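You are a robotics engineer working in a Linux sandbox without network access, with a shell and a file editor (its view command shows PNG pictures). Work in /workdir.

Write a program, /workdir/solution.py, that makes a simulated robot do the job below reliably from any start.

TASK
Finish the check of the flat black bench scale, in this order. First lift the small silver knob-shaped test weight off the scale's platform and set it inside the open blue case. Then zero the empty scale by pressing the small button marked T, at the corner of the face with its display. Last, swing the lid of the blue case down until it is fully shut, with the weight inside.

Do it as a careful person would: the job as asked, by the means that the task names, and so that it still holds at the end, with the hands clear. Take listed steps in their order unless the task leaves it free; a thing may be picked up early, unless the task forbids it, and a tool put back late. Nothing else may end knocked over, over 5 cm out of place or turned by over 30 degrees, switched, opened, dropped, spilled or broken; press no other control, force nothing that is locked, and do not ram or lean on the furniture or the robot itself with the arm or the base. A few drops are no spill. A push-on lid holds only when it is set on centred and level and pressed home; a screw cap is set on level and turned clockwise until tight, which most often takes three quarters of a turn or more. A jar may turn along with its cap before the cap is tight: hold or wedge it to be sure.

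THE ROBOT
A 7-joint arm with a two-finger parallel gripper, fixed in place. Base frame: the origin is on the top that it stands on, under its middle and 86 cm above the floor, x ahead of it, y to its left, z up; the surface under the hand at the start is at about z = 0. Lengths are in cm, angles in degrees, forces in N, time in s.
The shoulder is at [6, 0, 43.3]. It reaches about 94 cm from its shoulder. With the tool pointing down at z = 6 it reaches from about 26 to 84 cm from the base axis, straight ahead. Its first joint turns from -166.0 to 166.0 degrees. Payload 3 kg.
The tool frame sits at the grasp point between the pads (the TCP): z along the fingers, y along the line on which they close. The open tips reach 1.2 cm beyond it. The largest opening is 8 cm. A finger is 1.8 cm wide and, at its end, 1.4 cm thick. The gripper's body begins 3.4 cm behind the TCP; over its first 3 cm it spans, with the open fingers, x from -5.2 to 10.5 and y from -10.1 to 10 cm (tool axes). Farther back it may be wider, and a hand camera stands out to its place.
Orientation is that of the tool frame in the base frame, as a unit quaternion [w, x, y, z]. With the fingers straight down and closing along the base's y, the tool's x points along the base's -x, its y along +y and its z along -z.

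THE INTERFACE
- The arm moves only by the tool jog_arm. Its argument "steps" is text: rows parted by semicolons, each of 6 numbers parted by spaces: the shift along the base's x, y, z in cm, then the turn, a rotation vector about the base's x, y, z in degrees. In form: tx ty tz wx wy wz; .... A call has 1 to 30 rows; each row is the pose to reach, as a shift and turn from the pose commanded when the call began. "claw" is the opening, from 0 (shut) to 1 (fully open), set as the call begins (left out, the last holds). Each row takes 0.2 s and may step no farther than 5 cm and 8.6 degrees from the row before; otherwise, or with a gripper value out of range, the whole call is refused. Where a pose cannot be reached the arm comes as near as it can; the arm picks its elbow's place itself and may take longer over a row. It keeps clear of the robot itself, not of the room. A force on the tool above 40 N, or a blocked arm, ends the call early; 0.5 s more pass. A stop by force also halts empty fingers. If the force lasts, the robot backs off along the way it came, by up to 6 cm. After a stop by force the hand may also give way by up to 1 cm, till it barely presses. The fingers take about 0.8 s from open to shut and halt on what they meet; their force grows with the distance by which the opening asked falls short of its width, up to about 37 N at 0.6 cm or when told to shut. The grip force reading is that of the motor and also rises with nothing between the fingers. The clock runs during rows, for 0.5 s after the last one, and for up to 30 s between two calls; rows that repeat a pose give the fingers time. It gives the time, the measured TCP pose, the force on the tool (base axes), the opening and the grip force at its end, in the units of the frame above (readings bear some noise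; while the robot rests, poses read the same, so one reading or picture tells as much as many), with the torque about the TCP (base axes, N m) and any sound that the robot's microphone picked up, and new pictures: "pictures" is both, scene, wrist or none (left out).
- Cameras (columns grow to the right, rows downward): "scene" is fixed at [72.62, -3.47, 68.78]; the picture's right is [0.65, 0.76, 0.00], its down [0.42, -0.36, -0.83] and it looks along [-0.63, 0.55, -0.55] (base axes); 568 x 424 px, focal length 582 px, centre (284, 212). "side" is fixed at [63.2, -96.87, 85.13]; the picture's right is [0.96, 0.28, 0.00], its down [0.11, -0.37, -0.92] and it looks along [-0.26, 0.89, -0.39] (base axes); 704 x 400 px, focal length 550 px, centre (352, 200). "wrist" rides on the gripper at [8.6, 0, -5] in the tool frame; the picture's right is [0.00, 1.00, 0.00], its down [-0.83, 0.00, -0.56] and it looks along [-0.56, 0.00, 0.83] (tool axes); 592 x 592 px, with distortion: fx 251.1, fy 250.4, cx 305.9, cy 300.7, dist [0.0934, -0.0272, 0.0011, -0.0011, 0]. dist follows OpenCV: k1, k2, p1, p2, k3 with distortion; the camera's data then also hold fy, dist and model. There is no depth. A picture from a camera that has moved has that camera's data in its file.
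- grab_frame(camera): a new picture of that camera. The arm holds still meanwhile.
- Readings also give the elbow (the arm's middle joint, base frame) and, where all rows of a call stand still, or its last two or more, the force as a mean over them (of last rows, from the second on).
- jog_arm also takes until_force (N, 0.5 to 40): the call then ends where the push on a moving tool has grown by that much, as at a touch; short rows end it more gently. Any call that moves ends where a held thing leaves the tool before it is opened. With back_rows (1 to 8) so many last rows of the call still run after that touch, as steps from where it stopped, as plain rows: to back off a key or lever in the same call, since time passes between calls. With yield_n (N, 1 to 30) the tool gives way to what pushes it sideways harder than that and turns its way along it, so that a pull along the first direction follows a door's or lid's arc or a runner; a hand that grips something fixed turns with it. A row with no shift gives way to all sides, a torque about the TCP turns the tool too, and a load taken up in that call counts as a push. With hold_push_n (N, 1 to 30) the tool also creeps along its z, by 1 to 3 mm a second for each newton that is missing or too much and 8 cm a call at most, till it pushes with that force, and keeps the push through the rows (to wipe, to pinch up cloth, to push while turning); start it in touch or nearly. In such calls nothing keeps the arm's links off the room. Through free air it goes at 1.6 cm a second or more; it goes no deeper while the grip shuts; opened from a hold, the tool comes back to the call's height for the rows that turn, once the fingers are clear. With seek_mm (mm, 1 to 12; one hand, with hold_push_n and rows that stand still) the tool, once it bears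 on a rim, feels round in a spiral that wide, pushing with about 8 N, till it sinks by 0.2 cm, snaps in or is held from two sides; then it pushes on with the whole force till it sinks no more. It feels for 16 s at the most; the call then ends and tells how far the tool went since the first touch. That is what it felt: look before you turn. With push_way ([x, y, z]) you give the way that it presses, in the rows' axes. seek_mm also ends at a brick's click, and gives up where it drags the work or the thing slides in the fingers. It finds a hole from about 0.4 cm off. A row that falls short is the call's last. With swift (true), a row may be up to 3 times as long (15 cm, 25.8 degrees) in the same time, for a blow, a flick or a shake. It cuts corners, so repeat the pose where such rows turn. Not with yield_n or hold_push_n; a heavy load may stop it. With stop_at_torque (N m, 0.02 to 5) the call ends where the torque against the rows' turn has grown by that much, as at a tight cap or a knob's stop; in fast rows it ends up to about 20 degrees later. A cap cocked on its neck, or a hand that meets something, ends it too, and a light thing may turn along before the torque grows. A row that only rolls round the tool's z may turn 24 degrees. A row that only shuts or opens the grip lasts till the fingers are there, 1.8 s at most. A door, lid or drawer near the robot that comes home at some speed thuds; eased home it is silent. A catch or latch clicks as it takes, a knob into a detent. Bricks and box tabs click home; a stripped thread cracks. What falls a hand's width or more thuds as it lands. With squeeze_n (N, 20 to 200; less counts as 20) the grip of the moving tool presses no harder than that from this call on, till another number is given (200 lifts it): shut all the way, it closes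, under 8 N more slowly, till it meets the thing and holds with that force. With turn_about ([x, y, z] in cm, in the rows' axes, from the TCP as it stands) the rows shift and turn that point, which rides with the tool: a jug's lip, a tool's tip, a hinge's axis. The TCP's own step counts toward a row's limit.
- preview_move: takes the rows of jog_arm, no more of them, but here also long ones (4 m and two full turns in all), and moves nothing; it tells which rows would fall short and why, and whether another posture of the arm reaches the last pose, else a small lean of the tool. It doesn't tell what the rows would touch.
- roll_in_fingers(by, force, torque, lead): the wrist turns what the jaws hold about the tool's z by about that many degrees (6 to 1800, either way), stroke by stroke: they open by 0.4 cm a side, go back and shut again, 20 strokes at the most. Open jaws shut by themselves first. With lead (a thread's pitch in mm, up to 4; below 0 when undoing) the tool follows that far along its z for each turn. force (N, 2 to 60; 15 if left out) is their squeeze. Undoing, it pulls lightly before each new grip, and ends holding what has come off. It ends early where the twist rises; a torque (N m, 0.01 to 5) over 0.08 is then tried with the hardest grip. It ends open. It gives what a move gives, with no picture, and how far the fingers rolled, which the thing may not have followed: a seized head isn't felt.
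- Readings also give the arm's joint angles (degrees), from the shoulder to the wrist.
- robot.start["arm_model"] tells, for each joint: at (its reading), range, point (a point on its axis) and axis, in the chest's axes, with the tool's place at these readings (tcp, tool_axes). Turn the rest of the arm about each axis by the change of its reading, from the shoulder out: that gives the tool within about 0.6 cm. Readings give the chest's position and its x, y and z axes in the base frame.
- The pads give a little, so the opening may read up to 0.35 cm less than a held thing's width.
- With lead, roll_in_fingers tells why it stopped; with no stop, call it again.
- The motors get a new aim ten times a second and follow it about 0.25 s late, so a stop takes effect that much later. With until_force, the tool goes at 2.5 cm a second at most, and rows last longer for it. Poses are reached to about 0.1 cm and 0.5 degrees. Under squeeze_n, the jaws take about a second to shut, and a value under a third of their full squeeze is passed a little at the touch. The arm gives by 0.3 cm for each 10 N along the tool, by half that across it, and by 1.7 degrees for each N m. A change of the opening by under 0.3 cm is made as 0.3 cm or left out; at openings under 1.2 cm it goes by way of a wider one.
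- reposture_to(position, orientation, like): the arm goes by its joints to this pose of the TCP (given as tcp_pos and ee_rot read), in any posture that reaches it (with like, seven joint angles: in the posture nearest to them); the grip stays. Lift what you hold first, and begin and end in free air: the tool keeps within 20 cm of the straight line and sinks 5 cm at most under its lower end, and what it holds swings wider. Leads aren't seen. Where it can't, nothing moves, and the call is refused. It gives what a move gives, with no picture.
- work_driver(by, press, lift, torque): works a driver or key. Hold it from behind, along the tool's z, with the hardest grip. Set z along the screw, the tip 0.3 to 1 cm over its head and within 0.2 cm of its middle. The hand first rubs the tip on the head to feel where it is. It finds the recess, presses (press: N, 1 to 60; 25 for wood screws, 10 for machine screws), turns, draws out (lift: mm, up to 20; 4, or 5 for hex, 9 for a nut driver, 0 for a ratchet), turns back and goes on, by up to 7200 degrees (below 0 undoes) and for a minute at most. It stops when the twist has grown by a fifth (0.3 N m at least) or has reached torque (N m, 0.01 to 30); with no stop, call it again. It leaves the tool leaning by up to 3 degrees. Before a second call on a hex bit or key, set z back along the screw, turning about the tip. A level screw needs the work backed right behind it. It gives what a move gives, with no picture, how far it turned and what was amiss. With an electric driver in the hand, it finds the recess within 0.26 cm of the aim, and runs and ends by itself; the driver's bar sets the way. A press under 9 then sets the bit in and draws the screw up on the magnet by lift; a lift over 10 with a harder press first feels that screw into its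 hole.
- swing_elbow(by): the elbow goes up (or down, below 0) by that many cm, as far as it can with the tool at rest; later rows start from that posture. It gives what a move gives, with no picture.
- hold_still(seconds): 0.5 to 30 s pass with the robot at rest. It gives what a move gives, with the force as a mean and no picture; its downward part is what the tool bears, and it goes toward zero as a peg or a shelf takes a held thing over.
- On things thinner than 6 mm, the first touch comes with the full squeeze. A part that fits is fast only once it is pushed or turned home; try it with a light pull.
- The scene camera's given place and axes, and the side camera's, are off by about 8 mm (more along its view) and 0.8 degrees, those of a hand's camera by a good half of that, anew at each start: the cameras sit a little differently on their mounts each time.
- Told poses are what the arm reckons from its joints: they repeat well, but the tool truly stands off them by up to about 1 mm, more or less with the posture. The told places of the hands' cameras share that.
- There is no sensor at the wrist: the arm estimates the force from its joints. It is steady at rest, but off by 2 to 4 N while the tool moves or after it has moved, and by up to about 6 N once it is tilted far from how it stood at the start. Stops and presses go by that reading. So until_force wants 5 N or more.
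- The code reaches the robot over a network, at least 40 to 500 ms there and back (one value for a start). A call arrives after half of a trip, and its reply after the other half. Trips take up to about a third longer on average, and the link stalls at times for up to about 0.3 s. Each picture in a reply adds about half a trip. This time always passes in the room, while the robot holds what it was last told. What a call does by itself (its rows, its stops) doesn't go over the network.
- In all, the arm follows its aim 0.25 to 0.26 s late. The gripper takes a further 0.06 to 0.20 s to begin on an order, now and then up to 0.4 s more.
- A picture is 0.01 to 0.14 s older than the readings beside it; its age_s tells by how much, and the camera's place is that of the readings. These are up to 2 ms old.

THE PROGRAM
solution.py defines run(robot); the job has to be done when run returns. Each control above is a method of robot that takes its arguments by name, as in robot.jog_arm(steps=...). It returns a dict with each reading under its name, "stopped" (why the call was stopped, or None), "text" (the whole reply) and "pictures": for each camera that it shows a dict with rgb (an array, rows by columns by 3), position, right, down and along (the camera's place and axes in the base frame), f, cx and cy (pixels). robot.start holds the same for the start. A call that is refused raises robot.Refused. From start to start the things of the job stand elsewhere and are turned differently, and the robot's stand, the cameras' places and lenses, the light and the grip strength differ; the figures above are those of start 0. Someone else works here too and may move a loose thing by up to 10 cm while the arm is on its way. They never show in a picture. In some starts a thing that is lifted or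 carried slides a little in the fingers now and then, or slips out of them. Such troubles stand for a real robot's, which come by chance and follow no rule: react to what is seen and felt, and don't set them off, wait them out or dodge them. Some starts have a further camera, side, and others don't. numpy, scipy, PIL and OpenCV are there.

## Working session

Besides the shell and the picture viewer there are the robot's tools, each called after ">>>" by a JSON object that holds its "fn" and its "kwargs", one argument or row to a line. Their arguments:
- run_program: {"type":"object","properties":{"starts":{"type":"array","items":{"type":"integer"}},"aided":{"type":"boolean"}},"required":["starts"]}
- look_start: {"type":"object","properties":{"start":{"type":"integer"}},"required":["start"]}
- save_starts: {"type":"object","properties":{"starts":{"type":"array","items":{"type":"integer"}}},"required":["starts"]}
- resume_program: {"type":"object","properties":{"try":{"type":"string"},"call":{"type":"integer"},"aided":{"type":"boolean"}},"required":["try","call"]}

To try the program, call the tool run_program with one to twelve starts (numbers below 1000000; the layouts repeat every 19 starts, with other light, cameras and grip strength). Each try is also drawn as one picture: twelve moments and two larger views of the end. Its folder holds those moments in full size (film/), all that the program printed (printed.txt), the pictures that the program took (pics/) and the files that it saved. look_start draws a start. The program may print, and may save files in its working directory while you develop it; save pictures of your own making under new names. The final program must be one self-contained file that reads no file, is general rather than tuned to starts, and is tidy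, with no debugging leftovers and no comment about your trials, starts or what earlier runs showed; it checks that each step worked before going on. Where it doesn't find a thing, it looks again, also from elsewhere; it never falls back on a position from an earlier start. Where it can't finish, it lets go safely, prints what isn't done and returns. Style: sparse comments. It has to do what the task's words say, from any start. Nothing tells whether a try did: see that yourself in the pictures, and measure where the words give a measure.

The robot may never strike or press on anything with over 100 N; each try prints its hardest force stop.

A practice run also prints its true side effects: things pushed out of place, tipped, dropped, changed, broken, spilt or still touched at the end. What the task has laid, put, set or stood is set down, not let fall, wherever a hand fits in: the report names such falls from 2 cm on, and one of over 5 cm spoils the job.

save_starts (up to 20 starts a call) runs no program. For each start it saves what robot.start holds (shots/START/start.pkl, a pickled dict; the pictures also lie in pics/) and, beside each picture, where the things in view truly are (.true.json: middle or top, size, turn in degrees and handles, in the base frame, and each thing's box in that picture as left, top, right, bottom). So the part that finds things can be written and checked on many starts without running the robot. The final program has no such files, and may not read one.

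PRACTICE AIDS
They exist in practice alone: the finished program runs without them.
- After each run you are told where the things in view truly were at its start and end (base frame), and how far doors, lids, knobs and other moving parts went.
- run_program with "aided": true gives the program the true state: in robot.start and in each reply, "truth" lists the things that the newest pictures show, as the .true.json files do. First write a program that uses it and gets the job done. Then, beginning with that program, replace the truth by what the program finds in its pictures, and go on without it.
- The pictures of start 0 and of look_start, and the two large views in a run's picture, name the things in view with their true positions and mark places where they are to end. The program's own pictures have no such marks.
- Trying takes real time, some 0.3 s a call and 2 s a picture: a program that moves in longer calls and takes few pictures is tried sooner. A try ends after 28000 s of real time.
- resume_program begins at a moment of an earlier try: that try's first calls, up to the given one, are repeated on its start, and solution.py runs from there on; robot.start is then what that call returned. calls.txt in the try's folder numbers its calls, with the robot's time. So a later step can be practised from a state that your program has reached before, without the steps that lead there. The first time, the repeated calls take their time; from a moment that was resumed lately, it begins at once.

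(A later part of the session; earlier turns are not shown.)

```bash
cd /workdir && cat src/e_plan.py
```

```text
def shortfall(value, wanted):
    return np.maximum(wanted - value, 0.0)


def raised(pose, by):
    return np.asarray(pose) + np.multiply.outer(by, [0.0, 0.0, 1.0, 0.0, 0.0, 0.0])


def at_height(pose, z):
    return raised(pose, z - np.asarray(pose)[..., 2])


def drawn_back(poses, by):
    return poses - by * np.concatenate([tool_axes(poses)[..., 2], 0 * poses[..., :3]], axis=-1)


def hand_at(poses, opening):
    spheres = hand_spheres(opening)
    return place_spheres(poses[:, :3], tool_axes(poses), spheres), spheres[:, 3]


def span(poses):
    """The lengths of the steps between poses, with ten degrees of yaw counted as 1 cm."""
    return np.linalg.norm(np.diff(poses, axis=0) * [1, 1, 1, 0.1, 0, 0], axis=1)


def grip_height(weight):
    return HEAD_GRIP if weight.tilt else STEM_GRIP


class Planner:
    """Chooses poses and ways that keep the arm off the things and the walls."""

    def __init__(self, arm, pictures):
        self.arm = arm
        self.cameras = [picture["position"] for picture in pictures.values()]
        origin, along = (np.array(pictures["scene"][key]) for key in ("position", "along"))
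        self.lookout = origin + along * (SURVEY_HEIGHT - origin[2]) / along[2]
        self.scale = self.case = None
        self.edges, self.failed_picks = [], []
        self.indoors = np.zeros((1, 3))

    def things(self):
        hulls = [] if self.scale is None else [to_world(self.scale, SCALE_HULL)]
        return hulls + ([] if self.case is None else list(case_hulls(self.case)))

    def distances(self, points, lid=None):
        z = points[..., 2]
        found = [z, prism_distance(box_distance(points[..., :2] - STAND_MIDDLE, STAND_HALF), z, 0.0, STAND_TOP),
                 np.linalg.norm(points[..., :2] - POST_MIDDLE, axis=-1) - POST_RADIUS]
        if self.scale is not None:
            found.append(prism_distance(outside_scale(self.scale, points), z, 0.0, SCALE_TOP))
        if self.case is not None:
            found.append(case_distance([*self.case[:3], self.case[3] if lid is None else lid], points))
        return np.minimum.reduce(found)

    def wall_gap(self, centres, radii):
        """A wall stands beyond the bench's edge and beyond all points known to be indoors."""
        gap = np.full(len(centres), 50.0)
        for normal, offset, walled in self.edges:
            if walled:
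                limit = max(offset + 1.0, (self.indoors @ normal).max())
                gap = np.minimum(gap, (limit - centres @ normal - radii).min(axis=1))
        return gap

    def risk(self, centres, radii, lid=None, touching=False):
        """0 where all is well clear, about HIT where something would be touched."""
        first = FINGERS if touching else 0
        gap = (self.distances(centres[:, first:], lid) - radii[first:]).min(axis=1)
        wall = self.wall_gap(centres, radii)
        return (2.0 * shortfall(gap, 2.2) ** 2 + 30.0 * shortfall(gap, 0.5)
                + 0.5 * shortfall(wall, 1.5) ** 2 + 4.0 * shortfall(wall, -1.0))

    def cost(self, poses, opening, lid=None, touching=False, seed=None):
        q, room = self.arm.solve(poses, seed)
        cramped = 0.4 * shortfall(room, 6.0) ** 2 + 100.0 * (room < 1)
        return self.risk(*self.arm.spheres(q, opening), lid, touching) + cramped

    def yaws(self, poses):
        """The poses with their yaws brought into the wrist's range."""
        poses = np.array(poses, float).reshape(-1, 6)
        middle = self.arm.bearing(poses) - self.arm.limits[6].mean()
        poses[:, 3] = middle + wrap(poses[:, 3] - middle)
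        return poses

    def from_above(self, poses, opening):
        """The cost of coming down to each pose, at last straight, with the fingers free to touch at the end."""
        near = [self.cost(raised(poses, height), opening, touching=height < 4) for height in (0.0, 3.0, HOVER)]
        far = [np.maximum(*(self.cost(lift(raised(poses, HOVER), by), opening) for by in (4.0, 8.0)))
               for lift in (raised, drawn_back)]
        return np.max(near + [np.minimum(*far)], axis=0)

    def reaches(self, point, leans):
        poses = self.yaws([[*point, yaw, *lean] for yaw in np.arange(0.0, 360.0, 15.0) for lean in leans])
        twist = np.abs(poses[:, 3] - self.arm.bearing(poses))
        return poses, 0.012 * twist + 0.08 * np.linalg.norm(poses[:, 4:], axis=1)

    def finger_cost(self, poses, grip):
        """What it costs if the open fingers have less room at their sides than under their tips."""
        centres, radii = hand_at(poses, OPENING)
        gap = (self.distances(centres[:, :FINGERS]) - radii[:FINGERS]).min(axis=1)
        return 4.0 * shortfall(gap, grip - TIP) + 150.0 * shortfall(gap, 0.0)

    def set_down(self, grip, pitch):
        """The pose in which to set the weight down in the case, and its cost."""
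        choices = itertools.product((-5.5, -3, 0, 3, 5.5), (-2.6, -1.3, 0, 1.3, 2.6), range(0, 360, 12))
        along, across, yaw = np.array(list(choices)).T
        points = to_world(self.case, np.column_stack([along, across, np.full_like(yaw, CASE_FLOOR + grip)]))
        poses = self.yaws(np.column_stack([points, self.case[2] + 90 + yaw, 0 * yaw, np.full_like(yaw, pitch)]))
        cost = (along / 6) ** 2 + (across / 2.5) ** 2 + 0.08 * abs(pitch) + self.finger_cost(poses, grip)
        some = np.argsort(cost + self.risk(*hand_at(poses, OPENING), touching=True))[:150]
        cost = cost[some] + self.from_above(poses[some], OPENING)
        return poses[some[cost.argmin()]], cost.min()

    def pick(self, weight):
        """The pose in which to take the weight, leaning as will suit the case, and its cost."""
        grip = grip_height(weight)
        places = {pitch: self.set_down(grip, pitch) for pitch in (0.0, -8.0, 8.0, -16.0, 16.0, -25.0, 25.0)}
        poses, cost = self.reaches(weight.foot + grip * UP, [(0.0, pitch) for pitch in places])
        if weight.tilt:
            cost += np.minimum((wrap(2 * (poses[:, 3] - weight.yaw)) / 20) ** 2, 8.0)
        for failed in self.failed_picks:
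            if np.linalg.norm(failed[:2] - weight.foot[:2]) < 2.0:
                cost += 0.3 * shortfall(np.abs(wrap(2 * (poses[:, 3] - failed[3]))) / 2, 40.0)
        cost += self.from_above(poses, OPENING) + self.finger_cost(poses, grip)
        cost += [places[pose[5]][1] + 0.01 * abs(pose[3] - places[pose[5]][0][3]) for pose in poses]
        debug('pick', poses[cost.argmin()], 'place', places[poses[cost.argmin()][5]], cost.min())
        return poses[cost.argmin()], cost.min()

    def press(self, point, drag=0.0):
        """A pose in which the lowest part of the shut fingertips meets the point, with room to drag it."""
        leans = list(itertools.product((-30, -15, 0, 15, 30), (-34, -24, -16, -8, 0, 8, 16, 24, 34)))
        poses, cost = self.reaches(point, leans)
        lowest = np.column_stack([-0.6 * np.sign(poses[:, 5]), np.sign(poses[:, 4]), TIP + 0 * cost])
        poses[:, :3] -= (tool_axes(poses) @ lowest[..., None])[..., 0]
        cost += 0.1 * np.abs(poses[:, 4])
        some = np.argsort(cost + self.risk(*hand_at(poses, 0.0), touching=True))[:300]
        cost = cost[some] + np.maximum(self.from_above(poses[some], 0.0), self.from_above(poses[some] + drag, 0.0))
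        debug('press', poses[some[cost.argmin()]], cost.min())
        return poses[some[cost.argmin()]]

    def lid_edge(self, along, angle):
        """The axis of the rounded edge between the lid's top and its front."""
        local = np.multiply.outer(along, [1.0, 0.0, 0.0]) + [0.0, LID_ROUNDING - 6.7, HINGE[2] + 3.0 - LID_ROUNDING]
        return to_world(self.case, swing(local, angle))

    def behind_edge(self, along, angle, turns):
        """Poses, turned as given, with the shut fingertips just behind the lid's edge.

        They reach less deep as the lid rises, so that their friction does not drag the case.
        """
        wanted = np.interp(self.case[3] - angle, [0.0, 30.0], [1.2, 0.3])
        poses = np.column_stack([self.lid_edge(along, angle), turns])
        axes, hinge = tool_axes(poses), turn(UP, self.case[2])[:, 0]
        inward = axes[..., 2] - np.outer(axes[..., 2] @ hinge, hinge)
        inward /= np.linalg.norm(inward, axis=1, keepdims=True)
        behind = np.cross(hinge, inward)
        spheres = hand_spheres(0.0)[:8]
        tips = place_spheres(0 * inward, axes, spheres)
        front = ((tips @ behind[..., None])[..., 0] - spheres[:, 3]).min(axis=1)
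        depth = (tips[:, :4].mean(axis=1) * inward).sum(axis=1)
        poses[:, :3] += behind * (LID_ROUNDING + HOOK_GAP - front)[:, None] + inward * (wanted - depth)[:, None]
        return poses

    def sweep(self):
        """Poses in which the fingertips get behind the lid and swing it past its balance, and the cost."""
        leans = [(0, 0)] + list(itertools.product((12, 24, 34, 42), (-50, -25, 0, 25, 50)))
        along, yaw, lean, way = np.array([(along, yaw, *lean) for along in (-7.5, -5.5, -3, 0, 3, 5.5, 7.5)
                                          for yaw in range(0, 360, 15) for lean in leans]).T
        skew = np.radians(way - yaw)
        turns = np.column_stack([self.case[2] + 90 + yaw, lean * np.sin(skew), -lean * np.cos(skew)])
        poses = self.yaws(self.behind_edge(along, self.case[3], turns))
        hand = hand_at(poses, 0.0)
        cost = 0.04 * lean + (lean / 30) ** 4 + 0.01 * np.abs(way) + (along / 7) ** 2
        cost += 8.0 * shortfall(self.wall_gap(*hand), 0.3)
        some = np.argsort(cost + self.risk(*hand, touching=True))[:400]
        angles = np.linspace(self.case[3], LID_TIPPED, 10)
        stages = np.array([self.behind_edge(along[some], angle, poses[some, 3:] * [1, share, share])
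                           for angle, share in zip(angles, np.interp(range(10), [2, 9], [1, 0]))])
        risks = [self.cost(stages[i], 0.0, lid=angles[i], touching=True) for i in (0, 3, 6, 9)]
        cost = cost[some] + np.max(risks + [self.cost(drawn_back(stages[0], 5.0), 0.0)], axis=0)
        debug('hook', [v[some[cost.argmin()]] for v in (along, yaw, lean, way)], stages[0, cost.argmin()], cost.min())
        return stages[:, cost.argmin()], cost.min()

    def slide(self, weight_at):
        """Poses in which a finger inside the case draws it forward, if that makes needed room behind the lid."""
        ahead = copy.copy(self)
        forward = turn(UP, self.case[2]) @ [0.0, -1.0, 0.0]
        ahead.case = self.case + [*(SLIDE * forward[:2]), 0.0, 0.0]
        base = case_hulls(ahead.case)[0]
        fits = outside_scale(self.scale, base).min() > 1.0
        fits &= all(base.mean(axis=0) @ normal < offset - 5.0 for normal, offset, _ in self.edges)
        if not fits or self.sweep()[1] < ahead.sweep()[1] + 4.0:
            return None
        along, yaw, play = np.array([(along, *way) for along in (0.0, -3.0, 3.0)
                                     for way in ((90, 1.5), (-90, 1.5), (0, 1.0), (180, 1.0))]).T
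        inside = to_world(self.case, np.outer(along, [1.0, 0.0, 0.0]) + [0.0, -4.0, 3.8])
        poses = self.yaws(np.column_stack([inside, self.case[2] + yaw, 0 * yaw, 0 * yaw]))
        ends = poses + np.outer(SLIDE + play, [*forward, 0.0, 0.0, 0.0])
        cost = np.maximum(self.from_above(poses, 0.0), self.cost(ends, 0.0, touching=True)) + np.abs(along)
        cost += 30.0 * shortfall(np.linalg.norm(inside[:, :2] - weight_at[:2], axis=1), 2.9)
        debug('slide', cost)
        return (poses[cost.argmin()], ends[cost.argmin()], ahead.case) if cost.min() < HIT else None

    def home(self, z=SURVEY_HEIGHT):
        """A pose between scale and case, or over the lookout until both are known."""
        known = self.scale is not None and self.case is not None
        middle = 0.6 * self.scale[:2] + 0.4 * self.case[:2] if known else self.lookout[:2]
        return np.array([*middle, z, self.arm.bearing(middle), 0.0, 0.0])

    def way_cost(self, way, opening):
        poses = between(way, 2.5, 10.0)
        cost = self.cost(poses, opening)
        return cost.max() + cost.mean() + 0.012 * span(poses).sum()

    def route(self, start, goal, opening):
        """A way for a hand in free air: straight, or up and over, or by the middle of the bench."""
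        ways = [[start, goal]]
        for z, lift in itertools.product((16.0, CLEAR_HEIGHT, SURVEY_HEIGHT + 2), (raised, drawn_back)):
            up, over = (lift(pose, shortfall(pose[2], z)) for pose in (start, goal))
            ways += [[start, up, over, goal]]
            for pose in (up, over):
                ways += [[start, up, np.r_[self.home(max(z, pose[2]))[:3], pose[3:]], over, goal]]
            upright = [np.r_[self.home(z)[:3], pose[3], 0, 0] for pose in (start, goal)]
            ways += [[start, up, *upright, over, goal]]
        costs = [self.way_cost(way, opening) for way in ways]
        debug('route', np.argmin(costs), min(costs))
        return ways[np.argmin(costs)]

    def carried(self, poses, grip):
        """The poses at the height at which the weight just clears the scale, or near it the case's rim."""
        under = np.interp(np.abs(outside_rim(self.case, poses[..., :3])), [3.0, 5.0], [CASE_RIM, SCALE_TOP])
        return at_height(poses, under + CARRY_CLEARANCE + grip)

    def carry_route(self, start, goal, grip):
        """A low way round the lid, unless going over it is much safer."""
        spheres = np.vstack([hand_spheres(1.5), [0.0, 0.0, grip - 1.0, 1.0]])

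        def toll(poses):
            poses = self.carried(poses, grip)
            cost = 1.0 + self.risk(place_spheres(poses[:, :3], tool_axes(poses), spheres), spheres[:, 3])
            cost += 5.0 * (np.abs(self.arm.bearing(poses) - poses[:, 3] - self.arm.limits[6].mean()) > 158)
            return cost + sum(0.5 * shortfall(offset - poses[:, :3] @ normal, 7.0) for normal, offset, _ in self.edges)

        def price(way):
            poses = between(way, 1.0, 5.0)
            return toll(poses[1:]) @ span(poses)

        ends = np.array([start, goal])[:, [0, 1, 3]]
        steps, margin = np.array([2.0, 2.0, 15.0]), np.array([22.0, 22.0, 95.0])
        ticks = [np.arange(*axis) for axis in zip(ends.min(axis=0) - margin, ends.max(axis=0) + margin, steps)]
        nodes = np.stack(np.meshgrid(*ticks, indexing="ij"), axis=-1)
        index = np.arange(nodes.size // 3).reshape(nodes.shape[:3])
        poses = np.tile(start, (index.size, 1))
        poses[:, [0, 1, 3]] = nodes.reshape(-1, 3)
        tolls, links = toll(poses), []
        for move in itertools.product((-1, 0, 1), repeat=3):
            if move > (0, 0, 0):
                a, b = (index[tuple(slice(max(s * m, 0), n + min(s * m, 0)) for m, n in zip(move, index.shape))].ravel()
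                        for s in (1, -1))
                links.append(((tolls[a] + tolls[b]) * np.linalg.norm(move * steps * [1, 1, 0.1]), a, b))
        lengths, a, b = (np.concatenate(column) for column in zip(*links))
        first, node = (np.linalg.norm((nodes.reshape(-1, 3) - end) / steps, axis=1).argmin() for end in ends)
        _, previous = dijkstra(sparse.coo_matrix((lengths, (a, b)), (index.size,) * 2), directed=False, indices=first,
                               return_predecessors=True)
        chain = [goal]
        while node != first:
            node = previous[node]
            chain.insert(0, poses[node])
        chain[:1] = [start] if len(chain) > 1 else [start, goal]
        low, i = [start], 0
        while i < len(chain) - 1:
            i = next(j for j in range(len(chain) - 1, i, -1)
                     if j == i + 1 or price([chain[i], chain[j]]) < 1.03 * price(chain[i:j + 1]))
            low.append(chain[i])
        low = self.carried(between(low, 1.0, 5.0), grip)
        high = self.route(*(at_height(pose, CASE_RIM + CARRY_CLEARANCE + grip) for pose in (start, goal)), 1.5)
        debug('carry', len(low), self.way_cost(low, 1.5), self.way_cost(high, 1.5))
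        return low if self.way_cost(low, 1.5) < self.way_cost(high, 1.5) + 8.0 else high

    def joint_route(self, start, goal):
        """Postures from start to goal along which the tool stays near its straight line and clear of the things.

        A wall may stand right by the arm, so it keeps within the outline of all that is known to be indoors.
        """
        count = int((np.abs(goal - start) / ([18.0] * 6 + [36.0])).max()) + 1
        line = np.linspace(start, goal, count + 2)
        ends = self.arm.forward(line[[0, -1]])[0][6][0]
        compass = turn(UP, np.arange(0.0, 360.0, 4.0))[..., 0].T
        indoors = np.vstack([*self.things(), stand_hull(), self.cameras, ends[1] + HAND_REACH * compass.T])
        thirds = [np.interp(np.arange(1, 3 * count + 3) / 3, range(count + 2), one) for one in np.eye(count + 2)]

        def outline(centres, radii):
            return (centres @ compass + radii[:, None]).max(axis=1)

        def strain(inner):
            q = np.vstack([start, inner.reshape(-1, 7), goal])
            position, axes = self.arm.forward(q)[0][6]
            centres, radii = self.arm.spheres(np.transpose(thirds) @ q, 8.0)
            room = (limits - outline(centres, radii)).min(axis=1)
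            return np.concatenate([np.diff(q, axis=0).ravel() / 10, np.diff(position, axis=0).ravel() / 2,
                                   (position - np.linspace(*ends, len(q))).ravel() / 6, 4 * (axes[..., 2] + UP).ravel(),
                                   np.sqrt(self.risk(centres, radii + 3.0) / 3), 8 * shortfall(room, 0.0),
                                   0.5 * shortfall(room, 3.0)])

        limits = np.vstack([outline(*self.arm.spheres(line[[0, -1]], 8.0)), indoors @ compass]).max(axis=0)
        low, high = (np.tile(bound, count) for bound in (self.arm.limits + [4.0, -4.0]).T)
        guess = np.clip(line[1:-1].ravel(), low + 0.1, high - 0.1)
        inner = least_squares(strain, guess, bounds=(low, high), max_nfev=40).x
        return np.vstack([inner.reshape(-1, 7), goal])
```

```bash
cd /workdir && cat src/f_job.py src/z_dev.py; cat exp_fault.py
```

```text
class Hand:
    """Moves the tool through poses and takes pictures."""

    def __init__(self, robot):
        self.robot, self.arm = robot, Arm(robot.start)
        self.errors = {name: np.zeros(6) for name in robot.start["pictures"]}
        self.clicks = 0
        self.note(robot.start)

    def note(self, reply):
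        self.joints, self.width = np.array(reply["joint angles"]), reply["grip_width"]
        axes = Rotation.from_quat(np.roll(reply["ee_rot"], -1)).as_matrix()
        self.pose = pose_of(reply["tcp_pos"], axes, self.arm.bearing(reply["tcp_pos"]) - self.joints[6])
        self.clicks += "click" in str(reply.get("heard"))
        return reply

    def jog(self, poses, **options):
        turns = Rotation.from_matrix(tool_axes(poses) @ tool_axes(self.pose).T).as_rotvec(degrees=True)
        rows = np.hstack([poses[:, :3] - self.pose[:3], turns])
        steps = "; ".join(" ".join(f"{value:.3f}" for value in row) for row in rows)
        try:
            return self.note(self.robot.jog_arm(steps=steps, **options))
        except self.robot.Refused as refusal:
            raise Surprise(f"a move was refused: {refusal}") from refusal

    def move(self, way, shift=2.5, **options):
        """Follows the way. Gives the reason if it was stopped."""
        poses = between([self.pose, *way], shift, 7.0)[1:]
        for part in np.array_split(poses, (len(poses) + 21) // 22):
            stopped = self.jog(part, **options)["stopped"]
            if stopped:
                return stopped
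        return None

    def go(self, way, shift=2.5, **options):
        """Follows a way on which nothing should stop the tool."""
        stopped = self.move(way, shift, **options)
        if stopped or np.linalg.norm(self.pose[:3] - way[-1][:3]) > 1.0:
            raise Surprise(stopped or "the arm fell short")

    def feel(self, goal, force=6.0):
        """Creeps towards the goal until it touches something."""
        self.move([goal], 0.2, until_force=force)

    def grip(self, opening):
        self.jog(np.tile(self.pose, (5, 1)), claw=opening / 8.0, squeeze_n=SQUEEZE)

    def reposture(self, joints):
        position, axes = (part[0] for part in self.arm.forward(joints)[0][6])
        orientation = np.roll(Rotation.from_matrix(axes).as_quat(), 1)
        with contextlib.suppress(self.robot.Refused):
            reply = self.robot.reposture_to(position=position.tolist(), orientation=orientation.tolist(),
                                            like=joints.tolist())
            if self.note(reply)["stopped"]:
                raise Surprise(reply["stopped"])

    def views(self, pictures):
        views = []
        for name, picture in pictures.items():
            centres, radii = self.arm.spheres(self.joints, self.width, camera=name != "wrist")
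            views.append(View(name, picture, self.errors.setdefault(name, np.zeros(6)), centres[0], radii))
        return views

    def look(self, side=True):
        pictures = dict(self.jog(np.tile(self.pose, (2, 1)), pictures="both")["pictures"])
        if side and "side" in self.errors:
            pictures.update(self.robot.grab_frame(camera="side")["pictures"])
        return self.views(pictures)


class Job:
    """The steps of the job. Each makes one attempt and tells whether its result has been confirmed."""

    def __init__(self, robot):
        self.hand = Hand(robot)
        self.plan = Planner(self.hand.arm, robot.start["pictures"])
        self.open_angle = LID_OPEN
        self.weight = self.weight_near = self.taken_at = self.case_stood = None
        self.views = self.hand.views(robot.start["pictures"])
        self.unsure, self.surveyed, self.surveys = True, False, 0
        self.zeroed, self.misses = False, 0
        self.slid = self.latched = False
        self.identify(self.views)

    def persist(self, step, attempts):
        """Repeats a step until it is confirmed; after a surprise, everything is looked at afresh."""
        trouble = "it could not be confirmed"
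        for _ in range(attempts):
            try:
                self.surveyed = self.unsure
                if self.unsure:
                    self.withdraw()
                    self.survey()
                if step():
                    return
            except Surprise as surprise:
                debug('SURPRISE', surprise)
                self.unsure, trouble = True, surprise
        raise Unfinished(trouble)

    def identify(self, views):
        """Seeks scale and case afresh and fits the cameras' errors. Tells whether both are certain."""
        scale, case, fit = seek_both(views, self.hand.errors)
        debug('identify', scale, case, fit, self.hand.errors)
        self.plan.scale = scale if fit["scale"] > 0.5 else self.plan.scale
        self.plan.case = case if fit["case"] > 0.35 else self.plan.case
        return min(fit["scale"], fit["display"] + 0.1, fit["case"] + 0.1) > max(0.85 - 0.05 * self.surveys, 0.65)

    def track(self, views, needed):
        """Follows scale and case into new pictures. Tells whether they are where they were."""
        plan, before = self.plan, np.vstack(self.plan.things())
        case = follow_case(views, plan.case, self.open_angle)
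        plan.case = plan.case if case is None else case
        scale = follow_scale(views, plan.scale, plan.case)
        plan.scale = plan.scale if scale is None else scale
        for name, place in (("case", case), ("scale", scale)):
            if place is None and name in needed:
                raise Surprise(f"the {name} was not seen")
        return np.linalg.norm(np.vstack(plan.things()) - before, axis=1).max() < 1.5

    def survey(self):
        """Looks at everything from above and from three sides, each time from another place."""
        hand, plan = self.hand, self.plan
        height, twist = SURVEY_HEIGHT + 2.5 * (self.surveys % 3), (0.0, 20.0, -20.0, 10.0)[self.surveys % 4]
        self.surveys += 1
        home = plan.home(height) + [0.0, 0.0, 0.0, twist, 0.0, 0.0]
        if plan.edges:
            self.travel(home, 8.0)
        poses = home + np.outer([60.0, 0.0, -60.0], [0, 0, 0, 1 if hand.pose[3] > home[3] else -1, 0, 0])
        for joints in plan.joint_route(hand.joints, hand.arm.solve(poses[0])[0][0]):
            hand.reposture(joints)
        views = []
        for i, pose in enumerate(poses):
            hand.go([pose], claw=1.0)
            views += hand.look(side=i == len(poses) - 1)
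        if plan.edges:
            self.track(views, ("scale", "case"))
        elif self.identify(views):
            plan.edges, plan.indoors = find_bench(views, plan.things()), np.vstack(plan.things())
            self.open_angle, self.weight_near = plan.case[3], plan.scale
            debug('edges', plan.edges)
        else:
            raise Surprise("the scale and the open case were not both found")
        if plan.case[3]:
            self.weight = find_weight(views, plan.scale, plan.case, self.weight_near, (15.0, 40.0))
        self.unsure = False

    def travel(self, goal, opening):
        self.hand.go(self.plan.route(self.hand.pose, goal, opening)[1:], claw=opening / 8.0)

    def approach(self, pose, opening, needed):
        """Goes to the pose and looks. Tells whether all is still as it was planned."""
        self.travel(pose, opening)
        self.views, before = self.hand.look(), self.plan.case[:2]
        steady = self.track(self.views, () if self.surveyed else (needed,))
        if self.case_stood is not None:
            # What has moved while the hand was in the air is not for the hand to undo.
            self.case_stood = self.case_stood + self.plan.case[:2] - before
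        return steady

    def withdraw(self):
        """Puts back what is still held and draws the hand away."""
        hand = self.hand
        if self.taken_at is not None:
            self.weight_near = hand.pose
            hand.grip(0.0)
            if hand.width > EMPTY:
                grip = grip_height(self.weight)
                hand.move([raised(hand.pose, 1.0)], 1.0)
                hand.move(self.plan.carry_route(hand.pose, self.taken_at, grip), 1.6)
                hand.feel(at_height(hand.pose, grip - 0.5))
                hand.grip(OPENING)
                self.weight_near = hand.pose
            self.taken_at = None
        if hand.pose[2] < CLEAR_HEIGHT:
            hand.move([drawn_back(hand.pose, 5.0)], 1.0)

    def stow(self):
        plan, known = self.plan, self.weight
        if known is None:
            raise Surprise("the weight was not found")
        if not plan.case[3]:
            raise Unfinished("the lid is down")
        inside = outside_rim(plan.case, known.foot) < -1.0
        if inside and self.surveyed:
            return True
        pose, cost = plan.set_down(STEM_GRIP, 0.0) if inside else plan.pick(known)
        if cost > 2 * HIT:
            raise Surprise("the hand has no room at the weight")
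        steady = self.approach(raised(pose, HOVER), OPENING, "case" if inside else "scale")
        found = find_weight(self.views, plan.scale, plan.case, known.foot, (13.0,))
        stayed = found is not None and np.linalg.norm(found.foot - known.foot) < 1.5
        if stayed or (found is not None and found.score > 0.4):
            self.weight_near = found.foot
            if outside_rim(plan.case, found.foot) < -1.0:
                self.weight = found
                return True
        if inside or not stayed:
            plan.failed_picks.append(pose)
            raise Surprise("the weight was not where it had been")
        if steady:
            # One picture can hardly tell a standing weight from a lying one, so the survey's posture is kept.
            found = fit_weight(self.views, plan.scale, plan.case, known.foot, [(known.tilt, known.yaw)])
            debug('refit', found)
            self.take(pose + [*(found.foot - known.foot), 0.0, 0.0, 0.0])
            self.set_down()
        return False

    def take(self, pose):
        hand = self.hand
        self.plan.failed_picks.append(pose)
        hand.go([raised(pose, 3.0)], 1.5)
        hand.go([pose], 0.4, until_force=8.0)
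        self.zeroed, self.taken_at = False, pose
        hand.grip(0.0)
        debug('width', hand.width)
        if not EMPTY < hand.width < (3.4 if self.weight.tilt else 2.0):
            self.taken_at = None
            hand.grip(OPENING)
            raise Surprise("the weight was not gripped")
        self.plan.failed_picks.clear()

    def set_down(self):
        hand, plan, grip = self.hand, self.plan, grip_height(self.weight)
        hand.go([plan.carried(self.taken_at, grip)], 1.0)
        self.track(hand.look(), ())
        steady = False
        for _ in range(3):
            if steady or hand.width < EMPTY:
                break
            place = plan.set_down(grip, self.taken_at[5])[0]
            hand.go(plan.carry_route(hand.pose, place, grip)[1:], 1.6)
            steady = self.track(hand.look(), ())
        if not steady or hand.width < EMPTY:
            raise Surprise("the weight did not arrive over the case")
        hand.go([raised(place, 1.4)], 0.4, until_force=8.0)
        hand.feel(raised(place, -0.5))
        debug('set down', hand.width, hand.pose[2] - place[2])
        hand.grip(OPENING)
        self.taken_at, self.weight_near = None, place
        self.weight = self.weight._replace(foot=place[:3] - grip * UP)
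        hand.go([raised(hand.pose, HOVER)], 1.5)

    def press(self, pose, force):
        """Presses down into a pose. Gives how far above it the fingertips stopped."""
        hand = self.hand
        self.travel(raised(pose, 3.0), 0.0)
        hand.move([raised(pose, 1.0)], 0.4, until_force=8.0)
        hand.feel(raised(pose, -0.4 - 0.03 * force), force)
        debug('pressed', hand.pose[2] - pose[2], hand.clicks)
        return hand.pose[2] - pose[2]

    def tare(self):
        hand, plan = self.hand, self.plan
        if not self.zeroed and self.approach(raised(plan.press(to_world(plan.scale, BUTTON)), HOVER), 0.0, "scale"):
            clicks = hand.clicks
            self.press(plan.press(to_world(plan.scale, BUTTON)), min(8.0 + 3.0 * self.misses, 15.0))
            hand.go([raised(hand.pose, 5.0)], 1.5)
            self.zeroed = hand.clicks > clicks
            if not self.zeroed:
                self.misses += 1
                raise Surprise("the button did not click")
        return self.zeroed

    def make_room(self):
        """Draws the case a little away from a wall that is close behind its lid."""
        hand, plan = self.hand, self.plan
        slide = None if self.slid else plan.slide(self.weight_near)
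        if slide is None:
            return True
        start, end, case = slide
        if not self.approach(raised(start, 5.0), 0.0, "case"):
            return False
        hand.go([start], 0.4, until_force=8.0)
        self.slid = True
        hand.move([end], 0.4, until_force=10.0)
        plan.case, free = case, 0.75 * hand.pose + 0.25 * start
        hand.go([free, raised(free, HOVER)], 1.0)
        self.track(hand.look(), ("case",))
        return True

    def swing_lid(self):
        hand, plan = self.hand, self.plan
        stages, cost = plan.sweep()
        if cost > 2 * HIT:
            raise Surprise("the hand has no room behind the lid")
        if self.approach(drawn_back(stages[0], 5.0), 0.0, "case"):
            stages = plan.sweep()[0]
            self.travel(drawn_back(stages[0], 5.0), 0.0)
            hand.go([stages[0]], 0.4, until_force=7.0)
            clicks = hand.clicks
            hand.go(stages[1:], 0.25, until_force=15.0)
            hand.go([raised(hand.pose, 4.0)])
            views = hand.look()
            self.latched = hand.clicks > clicks
            self.track(views, ("case",))

    def press_lid(self):
        """Feels whether the lid is right down, and takes the case back if it has been drawn from its place."""
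        hand, plan = self.hand, self.plan
        back = np.r_[self.case_stood - plan.case[:2], np.zeros(4)]
        back *= np.linalg.norm(back) > 2.0
        if not self.approach(raised(plan.press(to_world(plan.case, LID_FRONT), back), 4.0), 0.0, "case"):
            return False
        height = self.press(plan.press(to_world(plan.case, LID_FRONT), back), 6.0 if self.latched else 20.0)
        self.latched = abs(height) < 0.35
        if self.latched and back.any():
            hand.move([hand.pose + back], 0.3, hold_push_n=8.0)
            plan.case = plan.case + back[:4]
        hand.go([raised(hand.pose, 5.0)], 1.5)
        return self.latched

    def shut(self):
        plan = self.plan
        if self.case_stood is None:
            self.case_stood = plan.case[:2]
        if not plan.case[3]:
            return self.press_lid() and self.approach(plan.home(), 8.0, "case") and not plan.case[3]
        if self.make_room():
            self.swing_lid()
        return False

    def give_up(self):
        with contextlib.suppress(Surprise):
            self.withdraw()
            if self.plan.edges:
                self.travel(self.plan.home(), 8.0)


def run(robot):
    job = Job(robot)
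    # The weight is checked once more before the lid hides it; if it had to be fetched again, so is the zero.
    steps = [(job.stow, "set the weight in the case"), (job.tare, "zero the scale")] * 2 + [(job.shut, "shut the lid")]
    for i, (step, _) in enumerate(steps):
        try:
            job.persist(step, 10)
        except Unfinished as trouble:
            job.give_up()
            print(f"Not done ({trouble}):", ", ".join(dict.fromkeys(name for _, name in steps[i:])))
            return


import pickle, time, traceback
np.set_printoptions(precision=2, suppress=True, linewidth=200)
_log, _lines, _run = [], [], run


def debug(*a):
    _lines.append(' '.join(f'{x:.2f}' if isinstance(x, float) else str({k: np.round(v, 2).tolist() for k, v in x.items()}) if isinstance(x, dict) else str(x) for x in a))


class _Spy:
    def __init__(self, robot):
        self._r, self.start, self.Refused, self._T = robot, robot.start, robot.Refused, {}
        _log.append(('start', {}, robot.start))
        self._truth(robot.start)

    def _truth(self, r):
        for t in r.get('truth') or []:
            if t['name'] == 'lunch box' and 'top' not in t:
                continue
            p = t.get('pivot') or t.get('centre') or t.get('top')
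            key = (p, t.get('now'), t.get('tilt'), t.get('yaw'))
            if self._T.get(t['name']) != key and 'button' not in t['name']:
                debug('      TRUE', t['name'], key)
            self._T[t['name']] = key

    def __getattr__(self, name):
        def call(**kw):
            r = getattr(self._r, name)(**kw)
            _log.append((name, kw, r))
            known = ('text', 't', 'tcp_pos', 'ee_rot', 'ft_force', 'torque', 'grip_width', 'gripper_force', 'joint angles', 'elbow', 'chest position', 'chest axes', 'truth', 'pictures', 'stopped', 'mean force', 'taken')
            debug(f'  #{len(_log)-1}', name, r.get('t'), kw.get('steps', '').count(';') + 1, *[f'{k}={v}' for k, v in kw.items() if k in ('claw', 'until_force', 'pictures')], r.get('tcp_pos'), r.get('grip_width'), 'F', r.get('ft_force'),
                  np.round(r.get('joint angles', [])).astype(int), (r['stopped'] or '')[:90], *[f'{k}: {r[k]}' for k in r if k not in known and 'joints allow' not in k])
            self._truth(r)
            return r
        return call


def run(robot):
    t = time.process_time()
    try:
        _run(_Spy(robot))
    except Exception:
        debug(traceback.format_exc())
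        print('CRASH', traceback.format_exc()[-600:])
    debug('cpu', time.process_time() - t)
    open('debug.txt', 'w').write('\n'.join(_lines) + '\n')
    pickle.dump(_log, open('log.pkl', 'wb'))


# fault injection for practice only
import os
_MODES = MODES
for _i in range(99):
    try:
        os.mkdir(f'/workdir/v/slots/{_i}'); break
    except FileExistsError:
        pass
MODE, _state = _MODES[_i % len(_MODES)], {'done': False}
_jog, _init, _survey, _take, _press, _sweep, _note = Hand.jog, Job.__init__, Job.survey, Job.take, Job.press, Planner.sweep, Hand.note


def init(self, robot):
    _state['job'] = self
    debug('HOOK mode', MODE); print('mode', MODE)
    if MODE == 'noside':
        robot.start['pictures'].pop('side', None)
    _init(self, robot)


def jog(self, poses, **options):
    job = _state['job']
    if MODE.startswith('drop') and not _state['done'] and job.taken_at is not None and 0.7 < self.width < 3 and len(poses) > 2 and 'claw' not in options and poses[:, 2].min() > job.taken_at[2] + 0.5:
        poses = between([self.pose, *poses], 0.6, 7)[1:]
        ds, dc = outside_scale(job.plan.scale, poses[:, :3]), outside_rim(job.plan.case, poses[:, :3])
        hit = {'drop_scale': ds > -3, 'drop_edge': ds > 0.2, 'drop_table': np.minimum(ds, dc) > min(2.5, np.minimum(ds, dc).max() - 0.01), 'drop_rim': dc < 0.5, 'drop_rim2': dc < -0.4, 'drop_in': dc < -2.5}[MODE]
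        if hit.any():
            _state['done'] = True
            k = hit.argmax()
            self.move(poses[:k + 1], 1.6)
            _jog(self, np.tile(self.pose, (4, 1)), claw=0.6); _jog(self, np.tile(self.pose, (5, 1)), claw=0.0)
            debug('HOOK dropped')
            self.move(poses[k:], 1.6)
        else:
            self.move.__func__(type('H', (), {'pose': self.pose, 'jog': lambda _, p, **o: _jog(self, p, **o)})(), poses, 1.6)
        return {'stopped': None}
    return _jog(self, poses, **options)


def survey(self):
    _survey(self)
    if not _state['done'] and MODE.startswith('moved'):
        _state['done'] = True
        d = self.plan.scale[:2] - self.plan.case[:2]; d /= np.linalg.norm(d)
        d = np.array([*d, 0.0])
        if MODE == 'moved_scale':
            self.plan.scale = self.plan.scale + 8 * d + [0, 0, 10]; self.weight = self.weight._replace(foot=self.weight.foot + 8 * d)
        if MODE == 'moved_weight':
            self.weight = self.weight._replace(foot=self.weight.foot + 9 * turn(UP, 90) @ d)
        if MODE == 'moved_case':
            self.plan.case = self.plan.case + [*(-6 * d[:2]), 10, 0]
        debug('HOOK belief shifted')


def take(self, pose):
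    if MODE == 'miss_grip' and not _state['done']:
        _state['done'] = True
        pose = pose + [*(tool_axes(pose)[:, 0] * 2.8)[:2], 0, 0, 0, 0]
    _take(self, pose)


def press(self, pose, force):
    if MODE == 'miss_button' and not _state['done']:
        _state['done'] = True
        pose = self.plan.press(to_world(self.plan.scale, BUTTON + [0, 3, 0]))
    return _press(self, pose, force)


def sweep(self):
    stages, cost = _sweep(self)
    if MODE == 'miss_lid' and not any('HOOK missed' in l for l in _lines):
        if any(l.startswith('hook') for l in _lines[-6:-1]) or _state.get('n', 0) >= 9:
            pass
        stages = raised(stages, 6.0)
        if len([l for l in _lines if 'until_force=15' in l]):
            debug('HOOK missed'); return _sweep(self)
    return stages, cost


Job.__init__, Hand.jog, Job.survey, Job.take, Job.press, Planner.sweep = init, jog, survey, take, press, sweep


_reaches = Planner.reaches
def reaches(self, point, leans):
    if MODE.startswith('lean') and len(leans) > 20 and point[2] < 4:
        leans = [tuple(map(float, MODE.split(',')[1:]))]
    if MODE.startswith('pitch') and len(leans) < 20:
        leans = [(0.0, float(MODE.split(',')[1]))]
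    return _reaches(self, point, leans)
Planner.reaches = reaches
```

```bash
cd /workdir && cat t_var.py; echo ------; cat t_refit.py; echo ------; cat t_post.py; echo -----; cat t_lieset.py; cat ed.py; cat rep2.py; cat ends.py
```

```text
from dev import *; import sys, re, types
SRC=open('lib.py').read()
def variant(tag):
    s=SRC
    def sub(a,b):
        nonlocal s; assert s.count(a)==1,a; s=s.replace(a,b)
    if 'm' in tag:
        sub('''    level = ndimage.gaussian_filter(np.log(view.read(plain, grid) + 15), 0.8, truncate=2.0)
''','''    slab = [to_world(scale, SCALE_HULL)]
    clear = np.isnan(without(view, slab, 0))
    plain[ndimage.maximum_filter(clear, 5) & ~ndimage.minimum_filter(clear, 5)] = np.nan
    level = ndimage.gaussian_filter(np.log(view.read(plain, grid) + 15), 0.8, truncate=2.0)
''')
    if 's' in tag: sub('0.25 ** 2))','0.16 ** 2))')
    if 'd' in tag:
        sub('''        disc, on_disc = smooth_mean(level, radius < 1.4)
''','''        if near[2] == 0:
            level = -2 * level * view.read(without(view, [to_world(scale, SCALE_HULL), *case_hulls(case)], 2), grid)
        disc, on_disc = smooth_mean(level, radius < 1.4)
''')
    if 'e' in tag:
        sub('''        shine = 0.25 * (np.clip(disc - ring, 0.0, 1.0)''','''        if near[2] == 0:
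            ring = ring + K * np.sqrt(np.maximum(smooth_mean(level ** 2, abs(radius - 2.4) < 0.4)[0] - ring ** 2, 0))
        shine = 0.25 * (np.clip(disc - ring, 0.0, 1.0)'''.replace('K',tag[-2:] if tag[-2]=='.' else '1.0'))
    if 'x' in tag: sub('level = -2 * level','level = -4 * level')
    m=types.ModuleType('m'); exec(s,m.__dict__); return m
sets=pickle.load(open('v/lie.pkl','rb'))
for tag in sys.argv[1:]:
    L=variant(tag); res={'S':[],'H':[]}; last=None
    for name,sv,hv,ts,tc,c in sets:
        if name!=last: K={n:V for n,V,_ in looks(L,'runs/'+name)}
        elif c[2]<1.5: continue
        last=name
        for kind,V,reach in (('S',sum([K[n] for n in sv],[]),25.),('H',K.get(hv),13.)):
            if V is None: continue
            if kind=='H':
                h=L.fit_weight(V,ts,tc,t.foot,[t[2:]]); res['H'].append('%.0f(%.1f)'%(100*h.score,np.linalg.norm((h.foot-c)[:2]))); continue
            F=[L.fit_weight(V,ts,tc,p) for p in L.weight_spots(V,ts,tc,c,reach)]
            t=max([f for f in F if np.linalg.norm((f.foot-c)[:2])<2],key=lambda f:f.score,default=None); f=max([f for f in F if np.linalg.norm((f.foot-c)[:2])>3],key=lambda f:f.score)
            res[kind].append('%02.0f%s/%02.0f%s'%(100*t.score if t else 0,'' if t is None else '!'*(t.tilt==0),100*f.score,{0:'b',1.8:'s',.4:'c'}[round(f.foot[2],1)]))
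    print(tag,'S',*res['S'],'\n'+' '*len(tag),'H',*res['H'],flush=True)
------
from dev import *; import lib as L, sys, re
for d in sys.argv[1:]:
    K=looks(L,d)
    if len(K)<5: continue
    t=open(d+'/debug.txt').read(); m=re.findall(r'identify \[(.*?)\] \[(.*?)\]',t)[-1]; ts,tc=(np.array(x.split(),float) for x in m)
    k=L.find_weight(sum([V for _,V,_ in K[1:4]],[]),ts,tc,ts,(15,)); f=L.fit_weight(K[4][1],ts,tc,k.foot,[(k.tilt,k.yaw)])
    print(d,k.foot,k.tilt,'%.2f'%f.score,f.foot)
------
from dev import *; import lib as L, sys
def one(V,T):
    ts,tc=truths(T); k=T['cabinet knob']; c=np.array(k['centre']); ts,tc,_=L.refine(V,ts,tc)
    near=np.r_[c[:2],L.ground(ts,tc,c)]
    a=L.fit_weight(V,ts,tc,near,L.WEIGHT_POSTURES[:1]); b=L.fit_weight(V,ts,tc,near,L.WEIGHT_POSTURES[1:])
    return 't%d st %.2f (%.1f) ly %.2f'%(k['tilt'],a.score,np.linalg.norm((a.foot-c)[:2]),b.score), a.score/b.score, k['tilt'], np.linalg.norm((a.foot-c)[:2])
for d in sys.argv[1:]:
    try: K=looks(L,d)
    except Exception as e: continue
    i=1; out=[]
    log=pickle.load(open(d+'/log.pkl','rb'))
    hi=[log[n][2]['tcp_pos'][2]>25 for n,_,_ in K]
    while i<len(K)-3:
        if hi[i] and hi[i+1] and hi[i+2] and 'cabinet knob' in K[i+2][2] and K[i+2][2]['lunch box lid']['now']>100:
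            try: s=one(sum([V for _,V,_ in K[i:i+3]],[]),K[i+2][2]); h=one(K[i+3][1],K[i+2][2])
            except KeyError: i+=3; continue
            print(d[5:],'S',s[0],'r %.2f'%s[1],'| H',h[0],'r %.2f'%h[1],flush=True); i+=3
        else: i+=1
-----
"""Collects surveys and hovers with the weight off its first place."""
from dev import *; import lib as L, sys, re
out=[]
for d in sys.argv[1:]:
    K=looks(L,d); log=pickle.load(open(d+'/log.pkl','rb')); hi=[log[n][2]['tcp_pos'][2]>25 for n,_,_ in K]; i=4; got=0
    while i<len(K)-3 and got<2:
        T=K[i+2][2]
        if hi[i] and hi[i+1] and hi[i+2] and T['cabinet knob']['tilt']>50 and T['lunch box lid']['now']>100:
            V=sum([V for _,V,_ in K[i:i+3]],[]); ts,tc=truths(T); ts,tc,_=L.refine(V,ts,tc); c=np.array(T['cabinet knob']['centre'])
            near=np.linalg.norm(np.array(log[K[i+3][0]][2]['tcp_pos'][:2])-c[:2])<3 and not hi[i+3]
            out.append((d[5:],[K[k][0] for k in range(i,i+3)],K[i+3][0] if near else None,ts,tc,c)); i+=3; got+=1
        else: i+=1
pickle.dump(out,open('v/lie.pkl','wb'))
rows=[]
for name,sv,hv,ts,tc,c in out:
    print(name,sv,hv,c)
    if any(name==r[0] for r in rows): continue
    K={n:V for n,V,_ in looks(L,'runs/'+name)}; ims=[]
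    for v in [K[n][[x.name for x in K[n]].index('wrist')] for n in sv]+[x for x in K[sv[-1]] if x.name!='wrist']+([x for x in K[hv] if x.name=='wrist'] if hv else []):
        g=L.level_grid(c,5.0,0.07,c[2]); im=np.dstack([np.nan_to_num(v.read(v.rgb[...,k],g)) for k in (2,1,0)])[::-1]; ims.append(np.uint8(np.clip(im*1.2,0,255)))
    ims+=[ims[0]*0]*(6-len(ims)); r=np.hstack(ims).copy(); cv2.putText(r,name,(2,12),0,.4,(0,255,255)); rows.append((name,r))
cv2.imwrite('v/t.png',np.vstack([r for _,r in rows]))
def sub(p,a,b):
    s=open(p).read(); assert s.count(a)==1,(p,a,s.count(a)); open(p,'w').write(s.replace(a,b))
def cut(p,a,b,new):
    s=open(p).read(); i=s.index(a); j=s.index(b,i); open(p,'w').write(s[:i]+new+s[j:])
"""One line per run: lowest scores and anything unusual."""
import sys,re
for d in sys.argv[1:]:
    L=open(d+'/debug.txt').read().splitlines()
    f=lambda k:min([max(eval(l[l.rindex('['):])) for l in L if l.startswith(k+' ')],default=0)
    w=['/'.join(re.findall(r'\((-?0\.\d+|1\.\d+),',l)[:2]) for l in L if l.startswith('weight')]
    g=lambda k:[l.split()[-2 if k=='pressed' else -1] for l in L if l.startswith(k)]
    print(d[5:],'case',f('case'),'scale',f('scale'),'w',*w,'| grip',*g('width'),'down',*g('set down'),'press',*g('pressed'))
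    for l in L:
        if re.match('SURPRISE|Trace',l): print('    ',l[:120])
        elif l.startswith('  #') and ('thud' in l or 'reach' in l or 'stopped' in l and 'click' not in l and not re.search('until_force=(6|20)',l)): print('    ',l[:170])
"""Per run: the hand camera's last look at the weight in the open case, and the last scene picture."""
import sys,glob,json,cv2,numpy as np
ims=[]
for d in sys.argv[2:]:
    W=sorted(glob.glob(d+'/pics/*_wrist.png')); S=sorted(glob.glob(d+'/pics/*_scene.png'))
    a=cv2.imread(W[9])[150:470,140:460]; b=cv2.imread(S[-1])[40:424,60:568]
    im=np.hstack([cv2.resize(a,(190,190),interpolation=cv2.INTER_AREA),cv2.resize(b,(250,190),interpolation=cv2.INTER_AREA)])
    im=np.uint8(255*(im/255.)**0.75); cv2.putText(im,d.split('_')[-1],(3,14),0,0.45,(0,255,255),1); ims.append(im)
while len(ims)%3: ims.append(ims[0]*0)
cv2.imwrite(sys.argv[1],np.vstack([np.hstack(ims[k:k+3]) for k in range(0,len(ims),3)]))
```

```bash
cd /workdir && cp -r src src_v4 && cat tile.py && python tile.py v/t.png 5 300 $(for i in $(seq 140 158); do ls shots/$i/pics/*scene.png 2>/dev/null | head -1; done) ; ls shots | tr '\n' ' '
```

```text
import sys, cv2, numpy as np
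out=sys.argv[1]; n=int(sys.argv[2]); W=int(sys.argv[3]); ims=[]
for f in sys.argv[4:]:
    im=cv2.imread(f); sc=W/im.shape[1]; im=cv2.resize(im,(W,int(im.shape[0]*sc)),interpolation=cv2.INTER_AREA if sc<1 else cv2.INTER_CUBIC)
    cv2.putText(im,f[-32:],(3,14),0,0.42,(0,255,255),1); ims.append(im)
H=max(i.shape[0] for i in ims); ims=[np.pad(i,((0,H-i.shape[0]),(0,0),(0,0))) for i in ims]
while len(ims)%n: ims.append(ims[0]*0)
cv2.imwrite(out,np.vstack([np.hstack(ims[k:k+n]) for k in range(0,len(ims),n)]))
0 1 10 1000 1001 1002 1003 1004 1005 1006 1007 1008 1009 1010 1011 1012 1013 1014 1015 1016 1017 1018 1019 11 12 13 14 15 16 17 18 2 3 4 5 6 7 8 9 Traceback (most recent call last):
  File "/workdir/tile.py", line 6, in <module>
    H=max(i.shape[0] for i in ims); ims=[np.pad(i,((0,H-i.shape[0]),(0,0),(0,0))) for i in ims]
ValueError: max() iterable argument is empty
```

```bash
cd /workdir && python tile.py v/t.png 5 300 $(for i in $(seq 1000 1019); do ls shots/$i/pics/*scene.png 2>/dev/null | head -1; done)
```

```text
(no output)
```

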